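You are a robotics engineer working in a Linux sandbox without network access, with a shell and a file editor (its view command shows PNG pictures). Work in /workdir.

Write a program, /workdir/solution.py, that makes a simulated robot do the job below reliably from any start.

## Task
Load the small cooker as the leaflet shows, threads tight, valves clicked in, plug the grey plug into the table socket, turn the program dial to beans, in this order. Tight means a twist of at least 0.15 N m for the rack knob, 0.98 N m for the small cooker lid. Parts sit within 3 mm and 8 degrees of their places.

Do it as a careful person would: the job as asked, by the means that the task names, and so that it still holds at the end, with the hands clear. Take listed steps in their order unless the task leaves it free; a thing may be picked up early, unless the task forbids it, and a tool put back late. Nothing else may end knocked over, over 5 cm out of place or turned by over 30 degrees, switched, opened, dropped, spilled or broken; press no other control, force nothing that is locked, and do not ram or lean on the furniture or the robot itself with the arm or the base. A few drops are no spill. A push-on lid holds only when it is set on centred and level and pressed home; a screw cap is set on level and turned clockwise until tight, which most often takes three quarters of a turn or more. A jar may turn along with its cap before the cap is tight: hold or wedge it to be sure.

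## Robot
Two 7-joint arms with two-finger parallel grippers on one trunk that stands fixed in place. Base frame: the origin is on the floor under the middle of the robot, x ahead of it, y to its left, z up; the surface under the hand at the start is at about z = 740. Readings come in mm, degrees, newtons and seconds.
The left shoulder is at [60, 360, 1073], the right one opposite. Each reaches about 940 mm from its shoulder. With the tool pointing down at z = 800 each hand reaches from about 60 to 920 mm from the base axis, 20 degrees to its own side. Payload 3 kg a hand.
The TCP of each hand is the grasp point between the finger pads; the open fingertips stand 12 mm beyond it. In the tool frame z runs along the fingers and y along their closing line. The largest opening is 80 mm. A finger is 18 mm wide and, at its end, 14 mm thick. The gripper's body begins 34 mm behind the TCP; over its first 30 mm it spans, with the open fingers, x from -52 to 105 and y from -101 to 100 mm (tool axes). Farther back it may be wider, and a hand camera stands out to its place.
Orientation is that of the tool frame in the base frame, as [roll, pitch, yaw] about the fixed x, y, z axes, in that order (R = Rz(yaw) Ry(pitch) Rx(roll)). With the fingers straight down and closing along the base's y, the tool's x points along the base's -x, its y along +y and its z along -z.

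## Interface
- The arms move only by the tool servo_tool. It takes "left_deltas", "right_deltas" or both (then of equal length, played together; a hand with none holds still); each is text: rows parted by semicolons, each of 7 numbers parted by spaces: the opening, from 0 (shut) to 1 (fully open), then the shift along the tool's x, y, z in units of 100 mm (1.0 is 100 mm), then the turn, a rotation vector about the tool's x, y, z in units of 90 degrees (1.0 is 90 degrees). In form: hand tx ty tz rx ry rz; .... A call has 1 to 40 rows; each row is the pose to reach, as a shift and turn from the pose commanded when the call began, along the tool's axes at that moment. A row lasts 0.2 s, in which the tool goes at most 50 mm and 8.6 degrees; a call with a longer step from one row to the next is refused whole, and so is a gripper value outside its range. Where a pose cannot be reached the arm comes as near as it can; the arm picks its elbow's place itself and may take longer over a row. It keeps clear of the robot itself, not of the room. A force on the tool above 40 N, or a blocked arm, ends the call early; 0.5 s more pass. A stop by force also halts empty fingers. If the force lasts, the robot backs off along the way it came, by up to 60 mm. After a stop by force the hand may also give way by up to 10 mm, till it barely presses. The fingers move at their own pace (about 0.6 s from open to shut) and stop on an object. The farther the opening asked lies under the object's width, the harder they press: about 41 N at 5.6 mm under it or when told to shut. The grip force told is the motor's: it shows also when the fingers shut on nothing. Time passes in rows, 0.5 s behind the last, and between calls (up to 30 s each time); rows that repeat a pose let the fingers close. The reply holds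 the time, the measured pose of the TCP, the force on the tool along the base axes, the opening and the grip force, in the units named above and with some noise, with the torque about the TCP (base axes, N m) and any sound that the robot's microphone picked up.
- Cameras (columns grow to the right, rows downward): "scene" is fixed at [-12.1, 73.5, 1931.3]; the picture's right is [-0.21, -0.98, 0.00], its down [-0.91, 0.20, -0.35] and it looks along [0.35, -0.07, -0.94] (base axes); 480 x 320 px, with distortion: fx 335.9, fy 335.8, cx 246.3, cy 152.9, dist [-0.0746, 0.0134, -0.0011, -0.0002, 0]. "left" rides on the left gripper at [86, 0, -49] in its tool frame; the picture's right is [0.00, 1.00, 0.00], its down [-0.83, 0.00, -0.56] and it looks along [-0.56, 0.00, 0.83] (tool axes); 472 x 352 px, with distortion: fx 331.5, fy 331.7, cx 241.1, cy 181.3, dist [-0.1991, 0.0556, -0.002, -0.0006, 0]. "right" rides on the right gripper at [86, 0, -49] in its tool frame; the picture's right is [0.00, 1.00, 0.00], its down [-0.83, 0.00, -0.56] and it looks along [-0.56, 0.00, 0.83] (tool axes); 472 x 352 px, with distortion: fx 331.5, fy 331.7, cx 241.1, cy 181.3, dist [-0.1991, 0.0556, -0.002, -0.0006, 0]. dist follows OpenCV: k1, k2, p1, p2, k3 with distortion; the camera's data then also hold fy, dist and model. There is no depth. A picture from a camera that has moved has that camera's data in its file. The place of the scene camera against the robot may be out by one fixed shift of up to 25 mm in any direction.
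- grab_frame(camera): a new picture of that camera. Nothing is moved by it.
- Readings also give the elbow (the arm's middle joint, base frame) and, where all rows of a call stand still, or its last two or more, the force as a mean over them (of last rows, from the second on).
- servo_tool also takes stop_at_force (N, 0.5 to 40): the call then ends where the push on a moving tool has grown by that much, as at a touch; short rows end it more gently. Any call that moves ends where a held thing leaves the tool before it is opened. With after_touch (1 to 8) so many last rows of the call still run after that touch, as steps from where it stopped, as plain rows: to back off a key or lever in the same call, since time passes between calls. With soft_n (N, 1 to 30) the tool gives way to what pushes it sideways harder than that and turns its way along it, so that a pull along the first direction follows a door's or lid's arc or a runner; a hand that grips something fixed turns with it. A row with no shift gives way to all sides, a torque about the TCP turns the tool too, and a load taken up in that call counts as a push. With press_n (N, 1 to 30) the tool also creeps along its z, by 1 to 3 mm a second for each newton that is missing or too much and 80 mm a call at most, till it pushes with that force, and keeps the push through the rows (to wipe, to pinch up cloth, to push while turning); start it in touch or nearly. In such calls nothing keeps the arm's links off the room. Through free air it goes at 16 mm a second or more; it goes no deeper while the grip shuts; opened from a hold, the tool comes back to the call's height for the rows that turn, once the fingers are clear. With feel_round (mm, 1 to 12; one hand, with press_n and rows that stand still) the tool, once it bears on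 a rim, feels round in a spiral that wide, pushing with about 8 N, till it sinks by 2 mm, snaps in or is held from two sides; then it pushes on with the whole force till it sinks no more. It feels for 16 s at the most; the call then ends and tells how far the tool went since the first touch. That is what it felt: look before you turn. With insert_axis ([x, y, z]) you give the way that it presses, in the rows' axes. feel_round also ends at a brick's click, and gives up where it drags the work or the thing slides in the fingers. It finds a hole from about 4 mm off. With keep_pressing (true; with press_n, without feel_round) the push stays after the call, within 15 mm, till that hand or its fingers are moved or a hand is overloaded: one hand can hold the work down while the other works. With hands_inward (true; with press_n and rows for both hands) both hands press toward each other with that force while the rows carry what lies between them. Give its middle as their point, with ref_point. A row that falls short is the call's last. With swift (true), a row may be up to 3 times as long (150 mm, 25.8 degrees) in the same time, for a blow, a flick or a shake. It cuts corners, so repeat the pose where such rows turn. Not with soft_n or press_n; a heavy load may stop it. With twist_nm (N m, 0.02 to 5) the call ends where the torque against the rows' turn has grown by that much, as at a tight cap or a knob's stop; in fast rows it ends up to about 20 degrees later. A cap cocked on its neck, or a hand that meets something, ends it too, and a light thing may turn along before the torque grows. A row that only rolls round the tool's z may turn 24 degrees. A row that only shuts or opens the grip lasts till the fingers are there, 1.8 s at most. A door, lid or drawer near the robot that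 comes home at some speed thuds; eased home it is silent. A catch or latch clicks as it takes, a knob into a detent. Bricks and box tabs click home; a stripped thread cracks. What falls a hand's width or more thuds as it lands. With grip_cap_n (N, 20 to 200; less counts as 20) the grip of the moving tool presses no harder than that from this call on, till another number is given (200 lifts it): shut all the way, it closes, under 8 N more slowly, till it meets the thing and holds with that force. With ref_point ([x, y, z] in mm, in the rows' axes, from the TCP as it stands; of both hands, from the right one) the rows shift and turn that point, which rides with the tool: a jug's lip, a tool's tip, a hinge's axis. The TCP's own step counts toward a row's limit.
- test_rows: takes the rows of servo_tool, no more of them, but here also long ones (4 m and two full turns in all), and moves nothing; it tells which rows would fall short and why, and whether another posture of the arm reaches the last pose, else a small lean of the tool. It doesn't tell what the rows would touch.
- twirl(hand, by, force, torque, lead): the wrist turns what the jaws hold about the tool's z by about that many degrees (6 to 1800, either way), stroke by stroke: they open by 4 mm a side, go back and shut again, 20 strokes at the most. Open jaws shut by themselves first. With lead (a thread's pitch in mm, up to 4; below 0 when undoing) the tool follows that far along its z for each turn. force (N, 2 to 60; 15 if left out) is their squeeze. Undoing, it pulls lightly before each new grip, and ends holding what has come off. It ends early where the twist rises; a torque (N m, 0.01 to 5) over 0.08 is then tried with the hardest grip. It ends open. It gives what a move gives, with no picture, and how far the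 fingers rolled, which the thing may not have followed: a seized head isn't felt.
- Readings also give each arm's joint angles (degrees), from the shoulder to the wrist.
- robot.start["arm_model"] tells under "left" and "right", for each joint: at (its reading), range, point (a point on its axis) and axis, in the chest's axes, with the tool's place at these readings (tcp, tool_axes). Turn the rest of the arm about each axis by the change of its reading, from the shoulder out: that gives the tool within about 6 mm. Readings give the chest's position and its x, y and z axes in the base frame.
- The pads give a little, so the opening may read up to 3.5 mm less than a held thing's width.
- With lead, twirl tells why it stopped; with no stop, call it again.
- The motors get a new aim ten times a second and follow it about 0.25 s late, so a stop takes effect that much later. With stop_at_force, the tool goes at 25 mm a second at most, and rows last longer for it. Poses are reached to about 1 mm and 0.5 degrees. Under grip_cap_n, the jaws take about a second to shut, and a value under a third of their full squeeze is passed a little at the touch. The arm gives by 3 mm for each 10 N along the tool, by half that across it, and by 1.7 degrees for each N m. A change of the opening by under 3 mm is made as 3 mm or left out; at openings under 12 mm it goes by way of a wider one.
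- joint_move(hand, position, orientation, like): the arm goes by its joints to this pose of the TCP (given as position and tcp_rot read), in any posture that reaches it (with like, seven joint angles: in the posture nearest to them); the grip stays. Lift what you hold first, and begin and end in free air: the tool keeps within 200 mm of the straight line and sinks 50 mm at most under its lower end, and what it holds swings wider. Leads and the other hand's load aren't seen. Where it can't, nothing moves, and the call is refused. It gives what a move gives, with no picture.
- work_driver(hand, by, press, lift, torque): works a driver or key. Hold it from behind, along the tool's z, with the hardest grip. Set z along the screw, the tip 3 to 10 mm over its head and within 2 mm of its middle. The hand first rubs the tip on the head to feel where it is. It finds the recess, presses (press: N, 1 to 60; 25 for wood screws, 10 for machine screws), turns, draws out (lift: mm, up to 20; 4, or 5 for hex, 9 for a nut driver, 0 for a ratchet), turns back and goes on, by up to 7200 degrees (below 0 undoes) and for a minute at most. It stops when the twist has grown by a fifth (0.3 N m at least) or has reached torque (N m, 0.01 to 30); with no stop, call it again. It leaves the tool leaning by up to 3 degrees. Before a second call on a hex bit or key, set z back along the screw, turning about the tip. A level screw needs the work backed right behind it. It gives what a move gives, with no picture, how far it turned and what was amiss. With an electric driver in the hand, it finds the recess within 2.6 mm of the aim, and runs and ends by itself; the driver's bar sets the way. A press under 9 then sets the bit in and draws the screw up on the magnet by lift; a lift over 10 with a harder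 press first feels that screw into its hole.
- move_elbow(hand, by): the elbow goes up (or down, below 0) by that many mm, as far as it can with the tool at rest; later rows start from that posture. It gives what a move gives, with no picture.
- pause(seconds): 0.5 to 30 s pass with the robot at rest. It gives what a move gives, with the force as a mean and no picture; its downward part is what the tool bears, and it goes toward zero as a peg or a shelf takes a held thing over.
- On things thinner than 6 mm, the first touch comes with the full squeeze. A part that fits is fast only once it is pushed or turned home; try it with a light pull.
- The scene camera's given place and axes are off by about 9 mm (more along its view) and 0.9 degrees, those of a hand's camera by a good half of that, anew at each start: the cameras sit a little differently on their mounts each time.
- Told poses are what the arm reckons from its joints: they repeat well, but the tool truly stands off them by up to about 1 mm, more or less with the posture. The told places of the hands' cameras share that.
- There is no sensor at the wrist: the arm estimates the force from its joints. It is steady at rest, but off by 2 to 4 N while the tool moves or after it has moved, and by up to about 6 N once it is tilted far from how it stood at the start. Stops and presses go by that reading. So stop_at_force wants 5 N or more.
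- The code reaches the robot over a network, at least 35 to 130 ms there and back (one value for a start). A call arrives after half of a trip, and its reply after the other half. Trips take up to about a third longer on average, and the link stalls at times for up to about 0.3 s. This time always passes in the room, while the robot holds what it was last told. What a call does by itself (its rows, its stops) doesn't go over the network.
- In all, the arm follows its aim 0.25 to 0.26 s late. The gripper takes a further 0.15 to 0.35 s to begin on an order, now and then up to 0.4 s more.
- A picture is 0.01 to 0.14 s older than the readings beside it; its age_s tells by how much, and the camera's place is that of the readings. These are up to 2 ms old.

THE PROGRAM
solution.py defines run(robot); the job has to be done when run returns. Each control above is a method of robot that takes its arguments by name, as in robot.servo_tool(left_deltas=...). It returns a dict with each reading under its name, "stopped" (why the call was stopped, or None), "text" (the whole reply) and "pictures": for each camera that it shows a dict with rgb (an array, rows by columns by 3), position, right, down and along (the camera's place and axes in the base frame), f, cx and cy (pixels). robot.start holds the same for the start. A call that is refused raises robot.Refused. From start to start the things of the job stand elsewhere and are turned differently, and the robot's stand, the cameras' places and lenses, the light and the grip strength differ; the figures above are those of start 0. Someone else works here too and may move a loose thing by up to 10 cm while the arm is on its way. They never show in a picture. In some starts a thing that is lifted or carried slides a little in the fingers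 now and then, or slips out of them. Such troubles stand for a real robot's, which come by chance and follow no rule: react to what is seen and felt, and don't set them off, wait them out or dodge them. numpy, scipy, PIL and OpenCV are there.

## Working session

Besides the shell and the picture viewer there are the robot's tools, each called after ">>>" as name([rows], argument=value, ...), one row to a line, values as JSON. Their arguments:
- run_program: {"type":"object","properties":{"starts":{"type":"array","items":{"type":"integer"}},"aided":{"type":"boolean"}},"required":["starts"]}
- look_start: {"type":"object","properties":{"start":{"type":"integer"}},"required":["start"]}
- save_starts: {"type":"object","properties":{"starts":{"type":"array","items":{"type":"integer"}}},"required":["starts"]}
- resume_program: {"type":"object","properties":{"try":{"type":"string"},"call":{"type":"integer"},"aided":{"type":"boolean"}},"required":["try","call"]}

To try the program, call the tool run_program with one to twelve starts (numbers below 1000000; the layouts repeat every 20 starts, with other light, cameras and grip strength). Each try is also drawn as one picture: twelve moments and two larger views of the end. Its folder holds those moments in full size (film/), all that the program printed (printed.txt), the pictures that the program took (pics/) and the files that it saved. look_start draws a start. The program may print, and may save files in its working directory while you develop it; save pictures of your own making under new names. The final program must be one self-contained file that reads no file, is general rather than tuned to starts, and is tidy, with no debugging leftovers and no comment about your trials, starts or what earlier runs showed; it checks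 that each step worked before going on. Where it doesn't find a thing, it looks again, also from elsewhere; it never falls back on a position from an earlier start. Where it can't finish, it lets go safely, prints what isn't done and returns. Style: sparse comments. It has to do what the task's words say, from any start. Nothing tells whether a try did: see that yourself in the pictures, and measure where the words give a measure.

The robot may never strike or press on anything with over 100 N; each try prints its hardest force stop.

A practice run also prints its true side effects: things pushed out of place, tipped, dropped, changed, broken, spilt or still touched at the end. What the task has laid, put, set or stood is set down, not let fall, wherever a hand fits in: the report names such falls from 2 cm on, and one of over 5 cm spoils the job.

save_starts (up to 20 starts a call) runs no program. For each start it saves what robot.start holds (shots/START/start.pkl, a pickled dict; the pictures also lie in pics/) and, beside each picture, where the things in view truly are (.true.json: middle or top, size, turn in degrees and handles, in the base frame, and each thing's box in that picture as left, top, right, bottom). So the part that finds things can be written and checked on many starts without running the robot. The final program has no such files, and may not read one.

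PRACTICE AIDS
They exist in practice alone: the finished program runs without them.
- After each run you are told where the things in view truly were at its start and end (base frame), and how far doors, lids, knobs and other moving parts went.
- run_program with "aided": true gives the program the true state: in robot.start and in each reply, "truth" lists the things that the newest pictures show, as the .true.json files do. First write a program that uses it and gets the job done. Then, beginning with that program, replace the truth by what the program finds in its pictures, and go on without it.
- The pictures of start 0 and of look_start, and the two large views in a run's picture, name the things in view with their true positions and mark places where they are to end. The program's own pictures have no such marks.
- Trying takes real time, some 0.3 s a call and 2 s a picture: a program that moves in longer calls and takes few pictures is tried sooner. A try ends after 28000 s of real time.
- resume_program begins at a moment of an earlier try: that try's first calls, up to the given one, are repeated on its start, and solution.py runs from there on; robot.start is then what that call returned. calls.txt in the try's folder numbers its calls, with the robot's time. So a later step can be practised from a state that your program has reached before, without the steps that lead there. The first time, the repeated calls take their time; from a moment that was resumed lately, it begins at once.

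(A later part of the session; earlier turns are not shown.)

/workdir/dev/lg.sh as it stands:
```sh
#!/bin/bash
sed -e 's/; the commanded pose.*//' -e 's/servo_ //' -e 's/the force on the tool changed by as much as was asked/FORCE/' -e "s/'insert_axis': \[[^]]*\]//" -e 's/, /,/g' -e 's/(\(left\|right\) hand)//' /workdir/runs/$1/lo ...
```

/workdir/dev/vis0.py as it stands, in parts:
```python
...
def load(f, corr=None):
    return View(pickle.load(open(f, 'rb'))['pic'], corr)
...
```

```bash
cd /workdir && dev/lg.sh 011_start1 300 | awk '/STEP lid/,/STEP plug/' | sed 's/M\[[^]]*\]//' | tail -n +12 | grep -v "expected\|CONFIRM"
```

```text
#89 t315 r  p[530.6,-31.5,1057.7] r[179.9,0.0,126.3] F[0.3,-0.8,-6.9]  gap 17.4 q[13,6,22,114,-2,61,90] 
    TRUTH 090_lid_held small cooker lid [540.0,-23.0,1020.0] -53.0 0 [974.0,1066.0] 
#91 t316 r  p[530.6,-31.1,1032.5] r[-179.9,0.0,125.8] F[0.0,-1.7,-7.1]  gap 17.4 q[14,7,22,116,-3,57,91] 
#92 t318 r {'stop_at_force': 14} p[531.1,-31.9,1009.6] r[179.9,-0.3,125.7] F[3.0,-2.5,-6.3]  gap 17.4 q[14,9,22,118,-4,54,92] stopped in row 7 : FORCE
#93 t321 r {'press_n': 16} p[528.8,-26.7,1009.2] r[179.4,-0.3,97.1] F[1.4,-8.9,9.0]  gap 17.4 q[33,8,3,118,0,53,119] 
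#94 t323 r {'press_n': 16} p[528.5,-24.7,1009.3] r[179.4,-0.5,87.3] F[1.8,-7.0,9.9]  gap 17.8 q[89,14,-56,118,14,55,118] 
#95 t325 r {'press_n': 16} p[528.7,-24.2,1009.3] r[179.5,-0.4,82.6] F[1.7,-6.3,8.2]  gap 19.5 q[98,19,-66,117,21,56,118] 
#96 t326 r {'press_n': 16} p[528.4,-23.4,1009.1] r[179.3,-0.4,77.8] F[0.6,-8.1,8.5]  gap 21.2 q[104,26,-74,116,29,59,118] 
#97 t328 r {'press_n': 16} p[528.6,-22.4,1009.0] r[179.4,-0.1,73.8] F[1.9,-7.0,7.3]  gap 22.9 q[106,32,-78,115,36,62,118] 
#98 t330 r {'press_n': 16} p[528.6,-21.6,1008.9] r[179.4,-0.3,70.0] F[2.4,-7.0,10.5]  gap 24.6 q[108,39,-82,115,42,66,118] 
#99 t331 r {'press_n': 16} p[528.8,-20.8,1008.7] r[179.5,0.0,66.4] F[1.5,-8.7,8.8]  gap 26.2 q[109,46,-86,113,49,71,117] 
#100 t333 r  p[526.9,-19.1,1001.7] r[179.6,0.2,63.6] F[0.3,-0.8,0.8]  gap 56.3 q[109,50,-87,113,53,73,119] 
#101 t334 r  p[526.9,-18.7,1072.3] r[179.6,0.2,63.6] F[0.1,-0.3,-0.4]  gap 56.3 q[110,52,-95,108,52,83,119] 
    TRUTH 102_lid_look small cooker lid [540.0,-24.0,972.0] -90.0 0 [926.0,1018.0] 
    TRUTH 102_lid_look small cooker [538.0,-26.0,832.0] -90.0 0 [740.0,925.0] 
STEP steam valve
PLAN drip cup left 4.4 [351.  31. 774.] [460. 276. 774.] 0
#103 t341 r  p[520.2,-19.2,1189.2] r[179.6,0.2,63.6] F[0.4,-0.6,0.8]  gap 56.3 q[106,55,-107,95,53,101,119] 
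#104 t346 joint_ r  p[399.6,-600.0,1190.0] r[179.9,0.1,144.9] F[1.8,-0.1,1.3]  gap 56.3 q[-30,-26,-4,128,-2,78,2] 
#105 t347 r  p[400.0,-600.1,1150.4] r[179.9,0.1,144.9] F[2.2,-0.8,-0.4]  gap 56.3 q[-30,-26,-4,133,-2,73,2] 
#106 t348 r  p[400.1,-600.3,1149.2] r[-179.9,-0.4,145.5] F[1.2,-1.2,0.6]  gap 56.3 q[-30,-26,-4,133,-2,73,1] 
#107 t349 r  p[399.9,-600.0,1150.3] r[179.9,0.1,144.9] F[2.1,-1.5,0.9]  gap 56.3 q[-30,-26,-4,133,-2,73,2] 
#108 t355 l  p[350.7,30.6,844.3] r[-179.9,-0.1,-170.1] F[1.1,1.2,0.6]  gap 57.5 q[-5,14,50,148,-25,25,76] 
    TRUTH 109_drip _look drip cup [351.0,31.0,761.0] -80.0 0 [740.0,782.0] 
#110 t357 l  p[351.9,31.4,806.0] r[-179.9,-0.1,-170.0] F[0.4,0.2,1.5]  gap 57.5 q[3,21,39,146,-36,21,85] 
#111 t359 l {'stop_at_force': 9} p[350.8,30.8,774.4] r[179.6,0.0,-170.0] F[-0.8,0.6,-0.9]  gap 57.5 q[10,26,31,144,-44,19,91] 
#112 t361 l {'grip_cap_n': 25} p[350.8,30.8,774.5] r[179.6,0.0,-170.0] F[-0.9,0.3,-0.9]  gap 39.9 q[10,26,31,144,-44,19,91] 
#113 t363 l  p[350.1,31.4,833.4] r[179.7,0.2,-170.0] F[0.5,1.0,-0.7]  gap 39.9 q[-1,15,45,148,-28,24,79] 
    TRUTH 114_drip _held drip cup [351.0,31.0,820.0] -80.0 0 [799.0,841.0] 
#115 t366 l  p[460.6,275.9,824.0] r[-179.8,-0.1,-179.9] F[0.7,0.1,0.9]  gap 39.9 q[-19,10,28,154,-14,18,22] 
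    TRUTH 116_drip _held drip cup [461.0,276.0,811.0] -90.0 1 [790.0,832.0] 
#117 t368 l  p[459.7,275.4,784.3] r[-180.0,0.0,-179.9] F[0.6,0.8,-0.7]  gap 39.9 q[-14,18,20,152,-28,13,33] 
#118 t370 l {'stop_at_force': 6} p[459.6,275.9,774.3] r[-180.0,0.0,-179.9] F[0.9,0.6,0.8]  gap 39.9 q[-12,20,17,151,-31,12,35] stopped in row 7 : FORCE
#119 t371 l  p[459.6,275.9,774.3] r[-180.0,0.0,-179.9] F[1.2,0.4,0.4]  gap 53.8 q[-12,20,17,151,-31,12,35] 
#120 t373 l  p[459.6,275.9,844.2] r[-180.0,0.0,-179.9] F[0.6,1.0,0.2]  gap 53.8 q[-24,6,34,155,-9,21,18] 
    TRUTH 121_drip _look drip cup [460.0,276.0,761.0] -90.0 0 [740.0,782.0] 
PLAN steam valve left 17.9 [383. -38. 764.] [ 420. -294.  764.] 55
#122 t380 l  p[459.3,275.6,1189.9] r[-180.0,0.0,-179.9] F[0.8,0.0,-0.6]  gap 47.9 q[-19,-31,25,128,13,80,0] 
#123 t384 joint_ l  p[328.5,-20.5,1190.0] r[-179.6,-54.9,-18.3] F[-2.0,4.4,-1.6]  gap 47.9 q[80,-35,-14,147,-71,48,-91] 
#124 t387 l  p[328.3,-21.7,804.5] r[179.5,-54.9,-17.4] F[-0.9,2.6,-1.1]  gap 47.9 q[78,20,-14,145,-124,42,-12] 
#125 t388 l  p[329.1,-20.2,804.3] r[-179.9,-55.3,-18.2] F[-1.2,2.5,-1.4]  gap 47.9 q[78,20,-14,145,-125,42,-12] 
    TRUTH 126_steam_look steam valve [383.0,-38.0,752.0] -153.0 0 [740.0,764.0] 
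#127 t389 l  p[358.0,-30.4,781.8] r[-179.9,-54.8,-18.1] F[-2.1,3.5,-1.3]  gap 47.9 q[75,26,-14,140,-128,40,-10] 
#128 t391 l {'stop_at_force': 9} p[382.8,-37.6,763.8] r[-179.8,-54.8,-18.2] F[-1.6,2.8,-1.6]  gap 47.9 q[72,31,-14,135,-131,39,-8] 
#129 t393 l {'grip_cap_n': 200} p[382.8,-37.6,763.8] r[-179.8,-55.3,-18.3] F[-1.9,2.8,-1.1]  gap 25.6 q[73,31,-14,135,-131,40,-8] 
#130 t395 l  p[335.9,-22.5,798.2] r[-179.7,-55.3,-18.3] F[-1.1,1.3,-3.5]  gap 25.6 q[76,22,-12,144,-126,42,-11] 
    TRUTH 131_steam_held steam valve [336.0,-23.0,787.0] -153.0 0 [774.0,799.0] 
#132 t398 l  p[420.3,-293.9,814.7] r[179.3,-54.9,-14.5] F[-1.5,4.1,-2.3]  gap 25.6 q[73,49,-10,91,-87,34,-51] 
    TRUTH 133_steam_held steam valve [421.0,-294.0,803.0] -150.0 1 [791.0,815.0] 
#134 t399 l  p[419.2,-293.6,773.7] r[-179.8,-54.9,-15.3] F[-2.3,3.1,-1.5]  gap 25.6 q[74,55,-10,88,-88,35,-49] 
#135 t401 l {'stop_at_force': 6} p[419.7,-293.9,763.8] r[-179.8,-55.0,-15.3] F[-0.9,2.7,1.8]  gap 25.6 q[74,56,-10,87,-89,35,-48] 
#136 t403 l  p[419.5,-293.7,763.3] r[-179.8,-55.0,-15.3] F[-1.4,2.9,-0.4]  gap 39.7 q[74,56,-10,87,-89,35,-48] 
#137 t404 l  p[364.5,-279.2,803.6] r[-179.8,-55.0,-15.3] F[-1.6,3.0,-2.3]  gap 39.7 q[78,46,-9,98,-89,38,-46] 
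    TRUTH 138_steam_look steam valve [420.0,-294.0,752.0] -150.0 0 [740.0,764.0] 
PLAN steam valve right 5.6 [ 420. -294.  758.] [596.6 -59.  991.9] 0
#139 t408 l  p[364.5,-279.0,881.4] r[-179.8,-54.9,-15.4] F[-1.7,2.9,-2.1]  gap 39.7 q[77,36,-8,103,-84,39,-54] 
FAILED steam valve servo_tool was refused: row 1 steps farther than a row can; nothing moved
STEP float valve
PLAN float valve left 6.9 [333.9  86.  755.6] [339.  186.  755.6] 20
#141 t410 l  p[364.3,-279.0,882.0] r[-179.8,-55.0,-15.3] F[-1.9,2.3,-1.8]  gap 31.5 q[77,36,-8,103,-84,39,-54] 
FAILED float valve servo_tool was refused: row 1 steps farther than a row can; nothing moved
STEP drip cup
PLAN drip cup right 17.0 [460. 276. 780.] [ 602.7 -141.9  893. ] 30
#143 t412 l  p[364.3,-279.0,882.0] r[-179.8,-55.0,-15.3] F[-1.9,2.3,-1.9]  gap 31.5 q[77,36,-8,103,-84,39,-54] 
#144 t413 l  p[364.4,-279.0,882.0] r[-179.8,-55.0,-15.3] F[-1.6,2.5,-1.7]  gap 31.5 q[77,36,-8,103,-84,39,-54] 
#145 t415 joint_ l  p[491.1,-122.4,947.2] r[163.9,-53.9,38.3] F[1.9,6.5,-2.5]  gap 31.5 q[61,25,-2,110,-71,58,-42] stops so far: 1,the hardest at 47 N | stopped : the force on the tool passed its limit at 47 N (the readings are from after the stop)
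#146 t421 l  p[432.8,352.5,1151.0] r[176.2,-18.0,-86.9] F[0.7,-0.1,-0.3]  gap 31.5 q[96,-99,-50,132,-53,112,-209] stops so far: 1,the hardest at 47 N
#147 t422 l  p[432.8,352.5,1151.0] r[176.2,-18.0,-86.9] F[0.5,0.1,-0.1]  gap 31.5 q[96,-99,-50,132,-53,112,-209] stops so far: 1,the hardest at 47 N
#148 t423 l  p[432.2,353.6,1152.0] r[175.9,-17.4,-87.1] F[1.1,0.4,0.2]  gap 31.5 q[96,-99,-49,131,-53,113,-209] stops so far: 1,the hardest at 47 N
FAILED drip cup the left hand did not get there (out of reach)
STEP spoon
PLAN spoon right 6.3 [ 453.  -547.6  756.3] [472.5 103.  930. ] 28
#149 t425 l  p[432.0,353.7,1189.7] r[175.9,-17.5,-87.2] F[0.3,-1.1,-1.0]  gap 31.5 q[98,-94,-46,127,-49,114,-208] stops so far: 1,the hardest at 47 N
#150 t431 joint_ l  p[399.8,599.7,1189.6] r[-180.0,0.1,-145.1] F[1.0,0.6,-0.6]  gap 31.5 q[-30,-26,-4,128,-2,78,1] stops so far: 1,the hardest at 47 N
#151 t432 l  p[400.4,600.1,1150.5] r[-180.0,-0.1,-144.8] F[1.7,-0.2,-0.8]  gap 31.5 q[-30,-26,-4,133,-2,73,2] stops so far: 1,the hardest at 47 N
#152 t433 l  p[400.3,600.0,1150.5] r[-180.0,-0.1,-144.8] F[1.7,-0.4,-0.8]  gap 31.5 q[-30,-26,-4,133,-2,73,2] stops so far: 1,the hardest at 47 N
#153 t438 r  p[424.6,-564.4,817.4] r[179.9,27.9,-148.0] F[1.8,-0.4,1.4]  gap 36.1 q[12,15,-42,149,85,34,-139] stops so far: 1,the hardest at 47 N
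    TRUTH 154_spoon_look rice spoon [470.0,-537.0,747.0] -58.0 90 [740.0,754.0] 
MOVED plug [38.  84.9  0. ]
MOVED cooker [47. 92.  0.]
MOVED pot [46. 88.  0.]
MOVED rack [50. 96.  0.]
MOVED bean pan [51. 96.  0.]
MOVED rice pan [50. 97.  0.]
MOVED knob [50. 96.  0.]
MOVED lid [47. 92.  0.]
#155 t439 r  p[440.6,-555.7,784.9] r[179.9,27.9,-148.0] F[1.7,-1.6,1.4]  gap 36.1 q[12,24,-39,145,94,37,-143] stops so far: 1,the hardest at 47 N
#156 t441 r {'stop_at_force': 9} p[453.0,-548.0,756.4] r[179.9,27.9,-148.1] F[0.9,-1.0,0.6]  gap 36.1 q[11,30,-36,142,100,39,-146] stops so far: 1,the hardest at 47 N
#157 t442 r {'grip_cap_n': 200} p[452.9,-547.9,756.4] r[-179.7,28.3,-147.8] F[0.9,-0.7,0.5]  gap 17.2 q[11,30,-36,142,101,39,-147] stops so far: 1,the hardest at 47 N
#158 t444 r  p[428.7,-562.6,809.7] r[-179.7,28.3,-147.8] F[2.6,-0.8,0.0]  gap 17.2 q[12,18,-42,148,88,35,-141] stops so far: 1,the hardest at 47 N
    TRUTH 159_spoon_held rice spoon [446.0,-552.0,800.0] -58.0 90 [793.0,808.0] 
#160 t450 r  p[474.3,102.8,1008.2] r[179.2,-61.8,-61.4] F[-0.2,0.1,-0.3]  gap 0.0 q[45,41,26,79,-60,111,-42] stops so far: 1,the hardest at 47 N | stopped in row 24 : the held thing left the tool
FAILED spoon the right hand was stopped on its way (stopped in row 24 : the held thing left the tool
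    TRUTH 161_fail rice spoon [382.0,7.0,761.0] -63.0 88 [740.0,782.0] 
#162 t451 r  p[474.3,102.4,1008.0] r[179.6,-61.8,-61.7] F[-0.6,0.0,0.1]  gap 14.1 q[45,41,26,79,-60,111,-42] stops so far: 1,the hardest at 47 N
#163 t453 r  p[445.7,157.5,1041.1] r[179.5,-61.8,-61.6] F[0.0,0.1,-0.1]  gap 14.1 q[54,48,25,62,-61,120,-47] stops so far: 1,the hardest at 47 N
STEP plug
```

View /workdir/runs/011_start1/film.png

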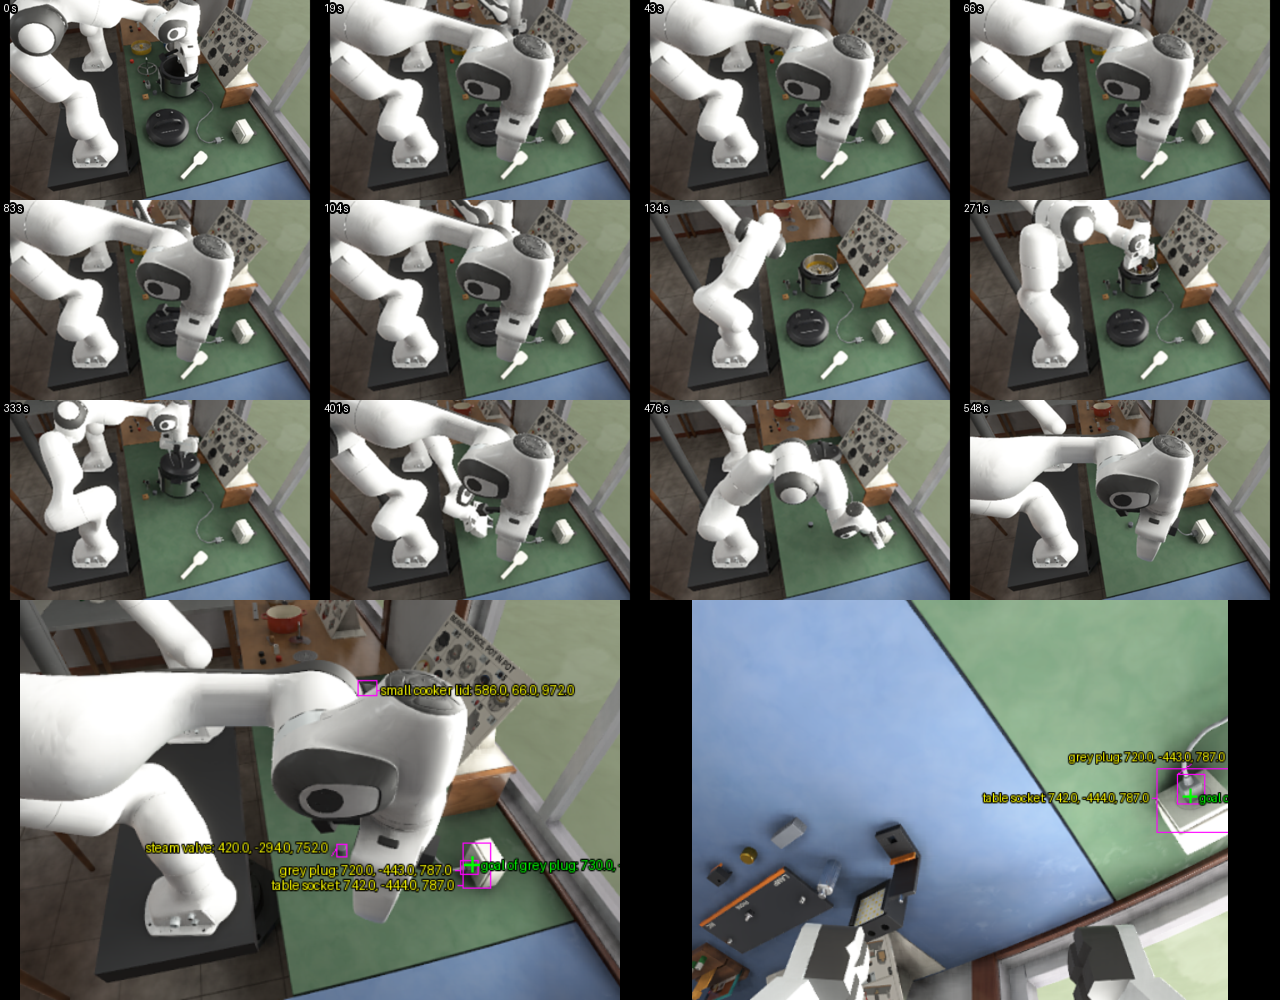

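```bash
cd /workdir && grep -h "MOVED\|TAKE FAILED" runs/011_start[02-7]/log.txt | head -30; f(){ dev/lg.sh $1 ${4:-230} | awk "/STEP $2/,/STEP $3/" | sed 's/M\[[^]]*\]//' | grep -v "CONFIRM"; }; echo ==0; f 011_start0 rice knob | head -14;  f 011_start0 float drip | tail -24; echo ==3; f 011_start3 dial XXX; echo ==4; f 011_start4 float drip
```

```text
TAKE FAILED
TAKE FAILED
TAKE FAILED
TAKE FAILED
TAKE FAILED
TAKE FAILED
TAKE FAILED
TAKE FAILED
TAKE FAILED
TAKE FAILED
TAKE FAILED
TAKE FAILED
TAKE FAILED
TAKE FAILED
TAKE FAILED
TAKE FAILED
MOVED spoon [ -80.   206.8 -120.9]
==0
STEP rice pan
PLAN rice pan left 61.3 [304.  503.  785.5] [491.   26.  908.5] 0
#51 t109 l  p[490.6,27.8,1189.6] r[180.0,0.7,119.9] F[-0.1,0.1,1.8]  gap 54.7 q[14,-4,22,106,2,78,-24] 
#52 t112 joint_ l  p[303.9,503.1,1189.6] r[179.8,0.1,67.9] F[0.7,1.7,1.8]  gap 54.7 q[34,-71,-35,141,-34,103,-100] 
#53 t115 l  p[303.7,503.9,856.3] r[-179.9,-0.2,68.0] F[-0.4,1.2,1.7]  gap 54.7 q[17,-26,-65,173,-54,30,-107] 
#54 t116 l  p[303.3,503.0,855.3] r[-179.8,-0.2,68.0] F[0.0,1.8,1.2]  gap 54.7 q[17,-26,-65,173,-54,30,-107] 
    TRUTH 055_rice _look rice pan [304.0,503.0,761.0] -37.0 0 [740.0,782.0] 
#56 t118 l  p[304.3,502.7,817.2] r[179.9,0.4,68.0] F[0.7,1.3,1.9]  gap 54.7 q[31,-8,-74,174,-40,11,-116] 
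#57 t119 l {'stop_at_force': 9} p[304.0,503.0,816.0] r[-180.0,0.4,68.1] F[0.4,1.5,1.5]  gap 54.7 q[32,-7,-75,174,-38,11,-117] 
#58 t120 l  p[304.1,502.9,816.1] r[-180.0,0.4,68.0] F[0.6,1.3,1.3]  gap 54.7 q[32,-7,-75,174,-38,11,-117] 
#59 t121 l  p[304.1,503.2,855.8] r[-179.9,-0.1,68.0] F[0.7,0.6,-1.9]  gap 54.7 q[15,-24,-61,174,-51,28,-109] 
TAKE FAILED
PLAN rice pan left 61.3 [304.  503.  785.5] [491.   26.  908.5] 0
#60 t124 l  p[303.4,503.0,1189.3] r[-179.9,-0.1,68.0] F[-1.2,0.5,-0.3]  gap 54.7 q[13,-59,-26,143,-23,94,-115] 
#226 t614 r  p[413.8,-245.7,781.9] r[180.0,-35.0,-82.1] F[-2.2,0.2,1.6]  gap 32.0 q[-23,28,49,145,-71,59,-12] 
#227 t616 r {'stop_at_force': 9} p[418.5,-262.8,757.0] r[180.0,-35.0,-82.1] F[-0.4,1.6,2.2]  gap 32.0 q[-24,32,45,144,-77,59,-10] 
#228 t618 r {'grip_cap_n': 200} p[418.6,-262.9,757.2] r[179.9,-35.3,-81.7] F[-0.5,1.6,2.9]  gap 11.8 q[-23,32,45,144,-77,59,-10] 
#229 t620 r  p[409.9,-268.1,818.2] r[179.8,-35.3,-81.7] F[-0.7,-0.5,-0.3]  gap 11.8 q[-30,17,54,150,-64,55,-19] 
    TRUTH 230_float_held float valve [417.0,-282.0,808.0] -86.0 91 [799.0,817.0] 
   expected foot [ 413.  -289.9  809. ] true foot [ 416.2 -270.   808. ]
#231 t627 r  p[555.2,64.6,1034.1] r[-179.9,55.1,-15.0] F[-0.1,-2.8,1.3]  gap 11.8 q[12,55,33,54,18,111,-123] 
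    TRUTH 232_float_held float valve [546.0,73.0,1020.0] -16.0 92 [1011.0,1029.0] 
   expected foot [ 546.2   67.1 1012.1] true foot [ 534.5   76.3 1020. ]
#233 t628 r  p[554.7,65.0,1008.6] r[-179.8,55.1,-15.0] F[0.8,-2.6,0.4]  gap 11.8 q[11,55,33,56,17,109,-124] 
#234 t630 r {'stop_at_force': 5} p[555.2,65.1,1004.0] r[-179.8,55.1,-15.0] F[-0.5,-2.1,0.4]  gap 11.8 q[11,56,32,56,17,108,-125] stopped in row 5 : FORCE
#235 t641 r {'press_n': 10,'feel_round': 3,} p[563.7,64.6,1001.7] r[-179.9,54.8,-15.0] F[-0.6,-4.4,6.5]  gap 11.8 q[12,58,33,52,16,110,-124] the right tool went since the first touch: [8.7,-0.5,-2.5]
float click False
#236 t643 r  p[563.7,64.5,1001.7] r[-179.9,54.8,-15.0] F[-1.8,-2.2,0.7]  gap 23.7 q[12,58,33,52,16,110,-124] 
#237 t645 r  p[563.1,65.9,1069.5] r[-179.9,54.8,-15.0] F[0.1,-2.1,0.7]  gap 23.7 q[14,58,34,42,17,118,-119] 
    TRUTH 238_float_look float valve [553.0,73.0,989.0] -14.0 91 [980.0,999.0] 
#239 t648 r  p[543.9,61.2,1036.7] r[-179.9,0.3,-14.5] F[1.2,-0.3,1.4]  gap 0.0 q[16,20,28,100,-10,63,-118] 
#240 t649 r  p[543.9,61.6,1019.4] r[179.7,-0.3,-14.0] F[-0.6,-1.3,0.0]  gap 0.0 q[17,21,27,101,-11,61,-118] 
#241 t652 r {'stop_at_force': 6} p[544.1,61.8,1008.7] r[179.7,-0.2,-14.0] F[-0.3,1.1,1.2]  gap 0.0 q[17,22,27,101,-12,60,-118] stopped in row 8 : FORCE
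#242 t654 r {'press_n': 22,} p[544.2,61.6,1008.1] r[-179.6,-0.9,-14.0] F[-2.4,-4.0,22.6]  gap 0.0 q[17,21,27,102,-12,58,-117] 
float click False
#243 t655 r  p[544.1,61.8,1066.1] r[179.7,-0.2,-14.0] F[1.0,-2.8,-0.8]  gap 0.0 q[16,19,28,97,-10,67,-119] 
    TRUTH 244_float_look float valve [554.0,73.0,989.0] -14.0 90 [980.0,999.0] 
STEP drip cup
==3
STEP dial
#222 t598 r  p[521.7,-543.4,1190.0] r[-179.9,-33.2,0.1] F[1.1,0.0,0.9]  gap 55.4 q[45,-55,-56,136,-50,52,-168] 
FAILED dial joint_move was refused: it found no way there; nothing moved
==4
STEP float valve
PLAN float valve left 12.3 [ 380.4 -103.7  755.9] [420.  237.  755.9] 25
#144 t447 l  p[520.3,-60.8,1190.5] r[-179.6,0.1,-165.2] F[-0.7,0.8,-0.3]  gap 32.0 q[10,14,37,86,-8,82,62] 
#145 t449 joint_ l  p[364.7,-129.3,1190.1] r[179.8,25.3,-120.9] F[-1.0,0.3,1.0]  gap 32.0 q[-53,-42,92,86,17,96,98] 
#146 t453 l  p[365.3,-131.0,819.4] r[180.0,24.7,-121.2] F[0.6,0.7,0.4]  gap 32.0 q[-60,-61,118,108,37,58,100] 
#147 t454 l  p[365.4,-129.8,819.5] r[-179.8,25.1,-120.7] F[-1.4,-0.7,-0.5]  gap 32.0 q[-60,-61,118,108,37,58,101] 
    TRUTH 148_float_look float valve [385.0,-96.0,747.0] -121.0 91 [740.0,754.0] 
#149 t455 l  p[373.5,-114.4,784.5] r[-179.9,25.0,-120.8] F[-0.2,-0.1,-0.9]  gap 32.0 q[-62,-63,120,110,40,55,99] 
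#150 t457 l {'stop_at_force': 9} p[380.0,-104.1,756.1] r[-179.8,25.0,-121.4] F[-0.8,-0.4,-0.5]  gap 32.0 q[-65,-65,124,110,41,51,98] 
#151 t459 l {'grip_cap_n': 200} p[380.1,-104.0,756.1] r[-179.8,25.0,-121.3] F[-0.8,-0.3,-0.4]  gap 12.4 q[-65,-65,124,110,41,51,98] 
#152 t461 l  p[367.1,-125.6,810.5] r[-179.8,25.0,-121.4] F[0.3,1.6,-2.4]  gap 12.4 q[-61,-61,119,109,38,57,100] 
    TRUTH 153_float_held float valve [372.0,-118.0,802.0] -51.0 91 [794.0,809.0] 
   expected foot [ 378.1 -107.7  801.6] true foot [ 364.4 -108.7  802. ]
#154 t466 l  p[419.2,237.4,805.7] r[179.7,25.2,-90.1] F[-4.0,-2.1,-1.2]  gap 12.4 q[-73,-44,113,150,38,36,95] 
    TRUTH 155_float_held float valve [419.0,246.0,797.0] -22.0 91 [789.0,804.0] 
   expected foot [419.1 258.4 796.9] true foot [407.9 250.5 797. ]
#156 t468 l  p[420.4,236.4,765.5] r[180.0,24.8,-89.9] F[-1.0,-1.1,0.0]  gap 12.4 q[-81,-47,123,147,43,31,93] 
#157 t470 l {'stop_at_force': 6} p[419.9,236.2,755.9] r[180.0,24.9,-89.9] F[-0.6,0.5,0.8]  gap 12.4 q[-83,-48,125,147,44,30,93] 
#158 t471 l  p[419.9,236.2,755.9] r[180.0,24.9,-89.9] F[-0.5,0.6,-0.5]  gap 26.4 q[-83,-48,125,147,44,30,93] 
#159 t473 l  p[420.0,207.4,819.4] r[180.0,24.9,-89.9] F[-2.1,0.2,-1.3]  gap 26.4 q[-69,-44,110,147,36,40,98] 
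    TRUTH 160_float_look float valve [424.0,245.0,747.0] -1.0 91 [737.0,757.0] 
PLAN float valve left 8.9 [434.  244.8 756.3] [595.9  26.5 993.3] 35
#161 t478 l  p[474.4,243.7,813.3] r[180.0,-35.2,179.0] F[-1.7,0.4,-0.4]  gap 32.4 q[-36,38,49,124,-21,68,29] 
    TRUTH 162_float_look float valve [424.0,245.0,747.0] -1.0 91 [737.0,757.0] 
#163 t480 l  p[452.3,244.8,782.9] r[-179.9,-34.6,178.9] F[-1.5,-0.4,-1.6]  gap 32.4 q[-36,39,47,128,-24,62,30] 
#164 t482 l {'stop_at_force': 9} p[433.6,244.7,755.9] r[-180.0,-35.3,179.0] F[-2.2,-0.5,1.1]  gap 32.4 q[-34,42,44,130,-25,59,31] 
#165 t484 l {'grip_cap_n': 200} p[433.6,244.7,755.9] r[-180.0,-35.3,179.0] F[-2.3,-0.8,0.8]  gap 22.8 q[-34,42,44,130,-26,59,31] 
#166 t486 l  p[433.6,244.7,755.9] r[-180.0,-35.3,179.0] F[-2.3,-0.8,0.9]  gap 31.6 q[-34,42,44,130,-26,59,31] 
#167 t487 l  p[474.1,243.8,813.7] r[-179.9,-35.0,179.0] F[-3.0,-0.5,-0.7]  gap 31.6 q[-36,38,49,124,-21,68,29] 
TAKE FAILED
PLAN float valve left 8.9 [434.  244.8 756.3] [595.9  26.5 993.3] 35
#168 t489 l  p[474.1,243.8,813.6] r[-180.0,-35.0,179.0] F[-3.0,-0.6,-0.7]  gap 31.6 q[-36,38,49,124,-21,68,29] 
    TRUTH 169_float_look float valve [419.0,245.0,747.0] -172.0 91 [739.0,755.0] 
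TAKE FAILED
PLAN float valve left 24.9 [409.1 243.6 756.3] [602.5  23.8 993.3] 35
#170 t494 l  p[473.7,243.4,1190.1] r[-180.0,-35.0,179.0] F[-1.7,-0.3,-0.8]  gap 31.6 q[-55,-1,66,100,8,115,11] 
#171 t497 joint_ l  p[369.7,238.2,1189.9] r[-179.8,-35.0,7.9] F[-1.3,3.1,0.6]  gap 31.6 q[50,-62,-13,157,-42,65,-119] 
#172 t500 l  p[369.0,236.9,1019.8] r[-179.9,-35.0,7.9] F[0.2,1.9,1.8]  gap 31.6 q[64,-62,-40,174,-76,58,-94] 
#173 t500 l  p[369.1,237.6,1018.5] r[-179.9,-35.0,8.0] F[-0.9,1.2,1.1]  gap 31.6 q[65,-62,-41,174,-77,59,-94] 
#174 t501 l  p[369.0,237.5,1018.6] r[-179.9,-35.0,8.0] F[-1.0,1.0,1.2]  gap 31.6 q[65,-62,-41,174,-77,59,-94] 
FAILED float valve the left hand did not get there (out of reach)
STEP drip cup
```

```bash
cd /workdir && f(){ dev/lg.sh $1 ${4:-260} | awk "/STEP $2/,/STEP $3/" | sed 's/M\[[^]]*\]//' | grep -v "CONFIRM"; }; echo ==6; f 011_start6 float drip;  f 011_start6 plug dial | tail -12; echo ==7;  f 011_start7 spoon plug; grep -h "twirl" runs/011_start*/log.txt | sed 's/{.*}//; s/ r\[.*gap/ gap/; s/q\[[^]]*\]//' | cut -c1-150
```

```text
==6
STEP float valve
PLAN drip cup right 6.9 [ 379. -167.  774.] [ 420. -294.  774.] 0
#128 t415 r  p[379.0,-167.5,844.8] r[-180.0,-0.2,-146.9] F[-1.3,-0.5,0.2]  gap 57.6 q[37,0,-6,161,0,19,-2] 
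    TRUTH 129_drip _look drip cup [379.0,-167.0,761.0] 123.0 0 [740.0,782.0] 
#130 t416 r  p[379.5,-167.3,805.5] r[-179.9,0.2,-147.0] F[-0.9,-0.3,-0.2]  gap 57.6 q[37,9,-5,160,3,11,-4] 
#131 t418 r {'stop_at_force': 9} p[378.4,-166.4,774.3] r[-179.9,0.2,-147.0] F[-1.0,0.1,0.0]  gap 57.6 q[35,16,-2,159,5,5,-6] 
#132 t420 r {'grip_cap_n': 25} p[378.4,-166.4,774.4] r[179.9,-0.3,-146.9] F[-1.2,0.3,-0.6]  gap 39.8 q[34,16,-2,158,5,6,-6] 
#133 t422 r  p[378.8,-167.0,834.0] r[179.9,-0.1,-147.0] F[-0.4,0.2,-1.7]  gap 39.8 q[36,2,-5,161,1,17,-2] 
    TRUTH 134_drip _held drip cup [380.0,-166.0,821.0] 123.0 0 [800.0,842.0] 
   expected foot [ 378.7 -167.   800. ] true foot [ 380. -166.  800.]
#135 t426 r  p[419.7,-294.1,823.6] r[-179.9,0.1,-90.1] F[0.0,-0.5,0.0]  gap 39.8 q[41,4,-28,162,9,14,-86] 
    TRUTH 136_drip _held drip cup [420.0,-293.0,810.0] 180.0 0 [789.0,831.0] 
   expected foot [ 419.8 -294.   789.6] true foot [ 420. -293.  789.]
#137 t428 r  p[420.0,-293.6,784.2] r[180.0,0.1,-90.1] F[-1.3,-1.4,-0.4]  gap 39.8 q[32,14,-15,159,27,8,-100] 
#138 t430 r {'stop_at_force': 6} p[420.4,-293.8,774.3] r[180.0,0.1,-90.1] F[-1.2,-0.6,0.2]  gap 39.8 q[30,16,-12,158,30,7,-102] stopped in row 7 : FORCE
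#139 t431 r  p[420.4,-293.8,774.3] r[180.0,0.1,-90.1] F[-1.2,-0.2,-0.4]  gap 53.8 q[30,16,-12,158,30,7,-102] 
#140 t432 r  p[420.2,-293.5,844.1] r[-180.0,0.1,-90.2] F[-1.4,0.2,-1.2]  gap 53.8 q[42,-1,-32,162,-1,18,-79] 
    TRUTH 141_drip _look drip cup [420.0,-293.0,761.0] 180.0 0 [740.0,782.0] 
FAILED float valve there is no way to take the float valve
STEP drip cup
   expected foot [ 608.1 -444.6  789.4] true foot [ 608.5 -445.1  789. ]
#185 t537 r  p[660.5,-443.7,792.8] r[179.8,-34.9,0.1] F[-0.5,-3.2,-1.3]  gap 26.4 q[157,-39,-165,131,4,-23,-198] 
    TRUTH 186_plug_held grey plug [670.0,-444.0,787.0] -90.0 90 [775.0,799.0] 
   expected foot [ 676.5 -443.8  774.8] true foot [ 677.5 -444.   775. ]
#187 t538 r  p[685.1,-443.7,793.5] r[-179.9,-35.4,0.0] F[-0.4,-3.2,-2.4]  gap 26.4 q[157,-41,-164,126,6,-20,-200] 
#188 t540 r {'stop_at_force': 7} p[701.4,-443.7,792.7] r[-179.9,-35.4,0.0] F[2.1,-2.4,-2.6]  gap 26.4 q[158,-42,-165,123,8,-19,-201] stopped in row 10 : FORCE
#189 t556 r {'press_n': 30,'feel_round': 3,} p[705.3,-443.1,793.7] r[-179.7,-33.8,-0.8] F[-13.5,-2.9,-2.9]  gap 26.4 q[160,-42,-165,121,14,-16,-205] the right tool went since the first touch: [2.2,0.4,1.0]
plug click False
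#190 t558 r  p[705.2,-443.2,793.8] r[-179.8,-33.8,-0.7] F[-0.9,-2.0,-1.9]  gap 44.4 q[160,-42,-165,121,14,-16,-205] 
#191 t559 r  p[672.6,-441.4,853.1] r[179.7,-33.8,-1.0] F[0.4,-2.0,-0.9]  gap 44.4 q[158,-30,-163,131,16,-14,-205] 
    TRUTH 192_plug_look grey plug [714.0,-444.0,787.0] -90.0 89 [775.0,800.0] 
STEP dial
==7
STEP spoon
PLAN spoon right 7.6 [ 428.4 -551.8  756.3] [522.5 104.  930. ] 28
#187 t504 r  p[395.6,-557.8,818.9] r[-179.9,27.8,-169.0] F[0.6,-0.1,1.6]  gap 35.6 q[14,11,-41,154,105,24,-137] 
    TRUTH 188_spoon_look rice spoon [448.0,-548.0,747.0] -79.0 90 [740.0,754.0] 
#189 t505 r  p[414.3,-554.2,784.5] r[179.9,28.2,-169.0] F[0.4,0.1,2.3]  gap 35.6 q[13,21,-38,150,113,30,-141] 
#190 t507 r {'stop_at_force': 9} p[428.2,-552.3,756.6] r[180.0,27.7,-169.1] F[0.7,-0.5,2.0]  gap 35.6 q[13,28,-36,146,118,32,-142] 
#191 t509 r {'grip_cap_n': 200} p[428.3,-552.2,756.7] r[-180.0,27.8,-169.0] F[0.8,-0.5,2.4]  gap 17.1 q[13,28,-36,146,118,32,-142] 
#192 t511 r  p[400.3,-557.4,809.4] r[-180.0,27.7,-169.0] F[-0.1,-0.7,0.7]  gap 17.1 q[14,14,-40,153,107,25,-138] 
    TRUTH 193_spoon_held rice spoon [420.0,-553.0,800.0] -79.0 90 [793.0,807.0] 
   expected foot [ 503.3 -537.4  799.6] true foot [ 503.4 -536.8  800. ]
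#194 t519 r  p[522.4,103.7,1009.1] r[-179.5,-62.0,-62.6] F[2.9,1.1,2.2]  gap 17.1 q[36,50,38,71,-72,116,-45] 
    TRUTH 195_spoon_held rice spoon [529.0,91.0,985.0] 28.0 4 [900.0,1070.0] 
   expected foot [527.1  95.7 904.1] true foot [529.  91. 900.]
#196 t520 r  p[522.2,103.9,982.1] r[-179.9,-62.2,-61.9] F[2.7,1.7,3.0]  gap 17.1 q[36,52,40,72,-74,116,-43] 
#197 t521 r {'stop_at_force': 6} p[522.0,104.1,974.0] r[-179.8,-62.2,-61.9] F[2.9,1.7,4.1]  gap 17.1 q[36,52,39,72,-74,115,-42] stopped in row 4 : FORCE
#198 t538 r {'press_n': 10,'feel_round': 4,} p[521.6,104.3,973.4] r[-179.2,-62.5,-63.3] F[3.1,0.6,9.2]  gap 17.1 q[38,52,36,71,-72,115,-42] the right tool went since the first touch: [-0.3,-0.3,-0.6]
#199 t540 r {'stop_at_force': 6} p[521.5,104.8,973.5] r[-179.9,-62.4,-62.8] F[2.9,1.6,3.9]  gap 17.1 q[38,52,36,71,-72,115,-43] stopped in row 2 : FORCE
#200 t556 r {'press_n': 10,'feel_round': 4,} p[520.2,102.2,972.8] r[-179.3,-62.4,-63.6] F[5.2,3.3,9.0]  gap 17.1 q[38,51,35,72,-70,114,-42] the right tool went since the first touch: [-1.1,-2.8,-0.4]
#201 t558 r {'stop_at_force': 6} p[520.0,101.9,973.0] r[-179.5,-62.3,-63.5] F[2.7,2.4,4.1]  gap 17.1 q[38,51,34,72,-70,114,-42] stopped in row 2 : FORCE
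#202 t574 r {'press_n': 10,'feel_round': 4,} p[517.2,98.9,972.7] r[-179.4,-62.9,-62.5] F[4.5,-0.2,8.9]  gap 17.1 q[39,49,33,74,-69,112,-42] the right tool went since the first touch: [-2.7,-3.0,0.2]
FAILED spoon the spoon does not go in
    TRUTH 203_fail rice spoon [524.0,85.0,950.0] 28.0 7 [864.0,1035.0] 
#204 t576 r  p[517.2,98.9,972.9] r[-179.5,-62.8,-62.5] F[2.8,1.1,2.2]  gap 31.0 q[39,49,33,74,-69,112,-42] 
#205 t578 r  p[486.8,154.3,1002.6] r[-179.6,-62.1,-62.4] F[2.3,0.5,1.9]  gap 31.0 q[48,55,32,58,-69,119,-47] heard: thud
STEP plug
#133 t312 twirl l  p[491.5, 25.8, 923.2] gap 45.4  fingers rolled: 1030.0 | strokes: 7
#135 t377 twirl l  p[492.3, 26.0, 919.8] gap 45.4  fingers rolled: 890.0 | strokes: 6
#137 t452 twirl l  p[488.9, 25.6, 917.8] gap 46.1  fingers rolled: 545.0 | strokes: 8 | stopped: the twist at the wrist rose to the torque asked for
#72 t206 twirl r  p[539.6, -27.5, 922.2] gap 43.7  fingers rolled: 1100.0 | strokes: 7
#74 t271 twirl r  p[539.2, -27.2, 920.7] gap 44.5  fingers rolled: 900.0 | strokes: 6
#76 t296 twirl r  p[540.2, -27.4, 919.7] gap 44.3  fingers rolled: 135.0 | strokes: 3 | stopped: the twist at the wrist rose to the torque asked for
#76 t213 twirl r  p[591.3, -74.5, 921.2] gap 45.6  fingers rolled: 1180.0 | strokes: 7
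#78 t278 twirl r  p[592.2, -74.4, 919.8] gap 46.5  fingers rolled: 880.0 | strokes: 6
#80 t304 twirl r  p[591.5, -74.5, 919.7] gap 45.8  fingers rolled: 111.0 | strokes: 3 | stopped: the twist at the wrist rose to the torque asked for
#78 t226 twirl l  p[491.2, -122.8, 926.4] gap 45.5  fingers rolled: 980.0 | strokes: 6
#80 t291 twirl l  p[490.8, -123.5, 922.5] gap 45.5  fingers rolled: 920.0 | strokes: 6
#82 t330 twirl l  p[490.9, -123.4, 921.8] gap 46.1  fingers rolled: 312.0 | strokes: 4 | stopped: the twist at the wrist rose to the torque asked for
#79 t223 twirl l  p[542.2, -24.2, 923.2] gap 45.2  fingers rolled: 1000.0 | strokes: 7
#81 t289 twirl l  p[542.0, -24.1, 919.4] gap 45.2  fingers rolled: 930.0 | strokes: 6
#83 t326 twirl l  p[542.7, -23.6, 919.0] gap 45.6  fingers rolled: 235.0 | strokes: 4 | stopped: the twist at the wrist rose to the torque asked for
#72 t198 twirl l  p[641.6, -24.7, 925.2] gap 44.7  fingers rolled: 1100.0 | strokes: 7
#74 t262 twirl l  p[641.2, -24.8, 923.7] gap 44.7  fingers rolled: 900.0 | strokes: 6
#76 t288 twirl l  p[641.4, -24.6, 923.4] gap 44.9  fingers rolled: 135.0 | strokes: 3 | stopped: the twist at the wrist rose to the torque asked for
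#79 t216 twirl r  p[538.9, -27.1, 924.9] gap 45.1  fingers rolled: 1000.0 | strokes: 7
#81 t285 twirl r  p[537.5, -28.1, 924.3] gap 44.9  fingers rolled: 900.0 | strokes: 6
#83 t333 twirl r  p[537.5, -27.8, 923.9] gap 45.1  fingers rolled: 260.0 | strokes: 5 | stopped: the twist at the wrist rose to the torque asked for
#83 t216 twirl l  p[592.2, -25.0, 922.5] gap 45.3  fingers rolled: 1110.0 | strokes: 7
#85 t283 twirl l  p[591.9, -25.0, 921.5] gap 45.3  fingers rolled: 900.0 | strokes: 6
#87 t310 twirl l  p[591.4, -25.3, 921.6] gap 45.3  fingers rolled: 136.0 | strokes: 3 | stopped: the twist at the wrist rose to the torque asked for
```

```bash
cd /workdir && for n in 0 2 3 4 5 6 7; do echo == $n; dev/lg.sh 011_start$n 200 | awk '/STEP knob/,/STEP lid/' | grep "rack_look\|short" | sed 's/TRUTH [0-9]*_rack_look//' | tr -s ' ' | tr '\n' ';'; echo; done; python - <<'E'
import pickle,glob
for f in sorted(glob.glob('/workdir/runs/011_start2/0[78]*pkl'))[-2:]:
    d=pickle.load(open(f,'rb'))
    for t in d['truth']:
        if 'knob' in t['name'] or 'pot' in t['name']: print(t)
E
ls runs/011_start0 | head -80 | tr '\n' ' '
```

```text
== 0
knob short 6.399999999999977; pan rack [492.0,26.0,859.0] -90.0 0 [803.0,915.0] ; rack knob [492.0,26.0,917.0] -127.0 0 [906.0,928.0] ; pan rack [492.0,26.0,859.0] -92.0 0 [803.0,915.0] ; rack knob [492.0,26.0,915.0] 65.0 0 [904.0,926.0] ; pan rack [489.0,25.0,859.0] -101.0 0 [803.0,915.0] ; rack knob [489.0,25.0,914.0] 171.0 0 [903.0,925.0] ;
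== 2
knob short 5.5; pan rack [592.0,-74.0,859.0] 150.0 0 [803.0,915.0] ; rack knob [592.0,-74.0,917.0] -4.0 0 [906.0,928.0] ; pan rack [592.0,-74.0,859.0] 150.0 0 [803.0,915.0] ; rack knob [592.0,-74.0,914.0] -166.0 0 [903.0,925.0] ; pan rack [592.0,-74.0,859.0] 152.0 0 [803.0,915.0] ; rack knob [592.0,-74.0,914.0] 80.0 0 [903.0,925.0] ;
== 3
knob short 10.399999999999977; pan rack [491.0,-124.0,859.0] 32.0 0 [803.0,915.0] ; rack knob [491.0,-124.0,917.0] -155.0 0 [906.0,928.0] ; pan rack [491.0,-124.0,859.0] 31.0 0 [803.0,915.0] ; rack knob [491.0,-124.0,915.0] 6.0 0 [904.0,926.0] ; pan rack [492.0,-124.0,859.0] 20.0 0 [803.0,915.0] ; rack knob [492.0,-124.0,914.0] 19.0 0 [903.0,925.0] ;
== 4
knob short 5.899999999999977; pan rack [542.0,-24.0,859.0] 29.0 0 [803.0,915.0] ; rack knob [542.0,-24.0,917.0] -85.0 0 [906.0,928.0] ; pan rack [542.0,-24.0,859.0] 29.0 0 [803.0,915.0] ; rack knob [542.0,-24.0,915.0] 65.0 0 [904.0,926.0] ; pan rack [543.0,-24.0,859.0] 21.0 0 [803.0,915.0] ; rack knob [543.0,-24.0,914.0] 175.0 0 [903.0,925.0] ;
== 5
knob short 6.399999999999977; pan rack [642.0,-24.0,859.0] 29.0 0 [803.0,915.0] ; rack knob [642.0,-24.0,917.0] 39.0 0 [906.0,928.0] ; pan rack [641.0,-25.0,859.0] 29.0 0 [803.0,915.0] ; rack knob [641.0,-25.0,914.0] -140.0 0 [903.0,925.0] ; pan rack [641.0,-25.0,859.0] 29.0 0 [803.0,915.0] ; rack knob [641.0,-25.0,914.0] 43.0 0 [903.0,925.0] ;
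== 6
knob short 6.600000000000023; pan rack [539.0,-28.0,859.0] 29.0 0 [803.0,915.0] ; rack knob [539.0,-28.0,917.0] 110.0 0 [906.0,928.0] ; pan rack [538.0,-27.0,859.0] 29.0 0 [803.0,915.0] ; rack knob [538.0,-27.0,915.0] -69.0 0 [904.0,926.0] ; pan rack [538.0,-28.0,859.0] 27.0 0 [803.0,915.0] ; rack knob [538.0,-28.0,914.0] 14.0 0 [903.0,925.0] ;
== 7
knob short 5.399999999999977; pan rack [592.0,-25.0,859.0] -91.0 0 [803.0,915.0] ; rack knob [592.0,-25.0,917.0] -135.0 0 [906.0,928.0] ; pan rack [592.0,-25.0,859.0] -91.0 0 [803.0,915.0] ; rack knob [592.0,-25.0,914.0] 44.0 0 [903.0,925.0] ; pan rack [591.0,-25.0,859.0] -96.0 0 [803.0,915.0] ; rack knob [591.0,-25.0,914.0] -122.0 0 [903.0,925.0] ;
{'name': 'small inner pot', 'centre': [593.0, -72.0, 870.0], 'size': [200.0, 200.0, 140.0], 'yaw': -90.0, 'tilt': 0, 'foot_top_z': [800.0, 940.0]}
{'name': 'rack knob', 'centre': [592.0, -74.0, 914.0], 'size': [30.0, 30.0, 22.0], 'yaw': 80.0, 'tilt': 0, 'foot_top_z': [903.0, 925.0]}
{'name': 'small inner pot', 'centre': [593.0, -72.0, 870.0], 'size': [200.0, 200.0, 140.0], 'yaw': -90.0, 'tilt': 0, 'foot_top_z': [800.0, 940.0]}
{'name': 'rack knob', 'centre': [592.0, -74.0, 914.0], 'size': [30.0, 30.0, 22.0], 'yaw': 80.0, 'tilt': 0, 'foot_top_z': [903.0, 925.0]}
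003_over.pkl 003_over.png 006_pot_look.pkl 006_pot_look.png 011_pot_held.pkl 011_pot_held.png 013_pot_held.pkl 013_pot_held.png 018_pot_look.pkl 018_pot_look.png 022_rack_look.pkl 022_rack_look.png 027_rack_held.pkl 027_rack_held.png 029_rack_held.pkl 029_rack_held.png 034_rack_look.pkl 034_rack_look.png 037_bean _look.pkl 037_bean _look.png 042_bean _held.pkl 042_bean _held.png 045_bean _held.pkl 045_bean _held.png 050_bean _look.pkl 050_bean _look.png 055_rice _look.pkl 055_rice _look.png 064_rice _look.pkl 064_rice _look.png 073_rice _look.pkl 073_rice _look.png 082_rice _look.pkl 082_rice _look.png 091_rice _look.pkl 091_rice _look.png 100_rice _look.pkl 100_rice _look.png 109_knob_look.pkl 109_knob_look.png 114_knob_held.pkl 114_knob_held.png 116_knob_held.pkl 116_knob_held.png 121_knob_look.pkl 121_knob_look.png 123_knob_look.pkl 123_knob_look.png 128_knob_held.pkl 128_knob_held.png 130_knob_held.pkl 130_knob_held.png 134_rack_look.pkl 134_rack_look.png 136_rack_look.pkl 136_rack_look.png 138_rack_look.pkl 138_rack_look.png 141_knob_look.pkl 141_knob_look.png 143_lid_look.pkl 143_lid_look.png 148_lid_held.pkl 148_lid_held.png 151_lid_held.pkl 151_lid_held.png 163_lid_look.pkl 163_lid_look.png 170_steam_look.pkl 170_steam_look.png 175_steam_held.pkl 175_steam_held.png 177_steam_held.pkl 177_steam_held.png 183_steam_look.pkl 183_steam_look.png 188_float_look.pkl 188_float_look.png 193_float_held.pkl 193_float_held.png 
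```

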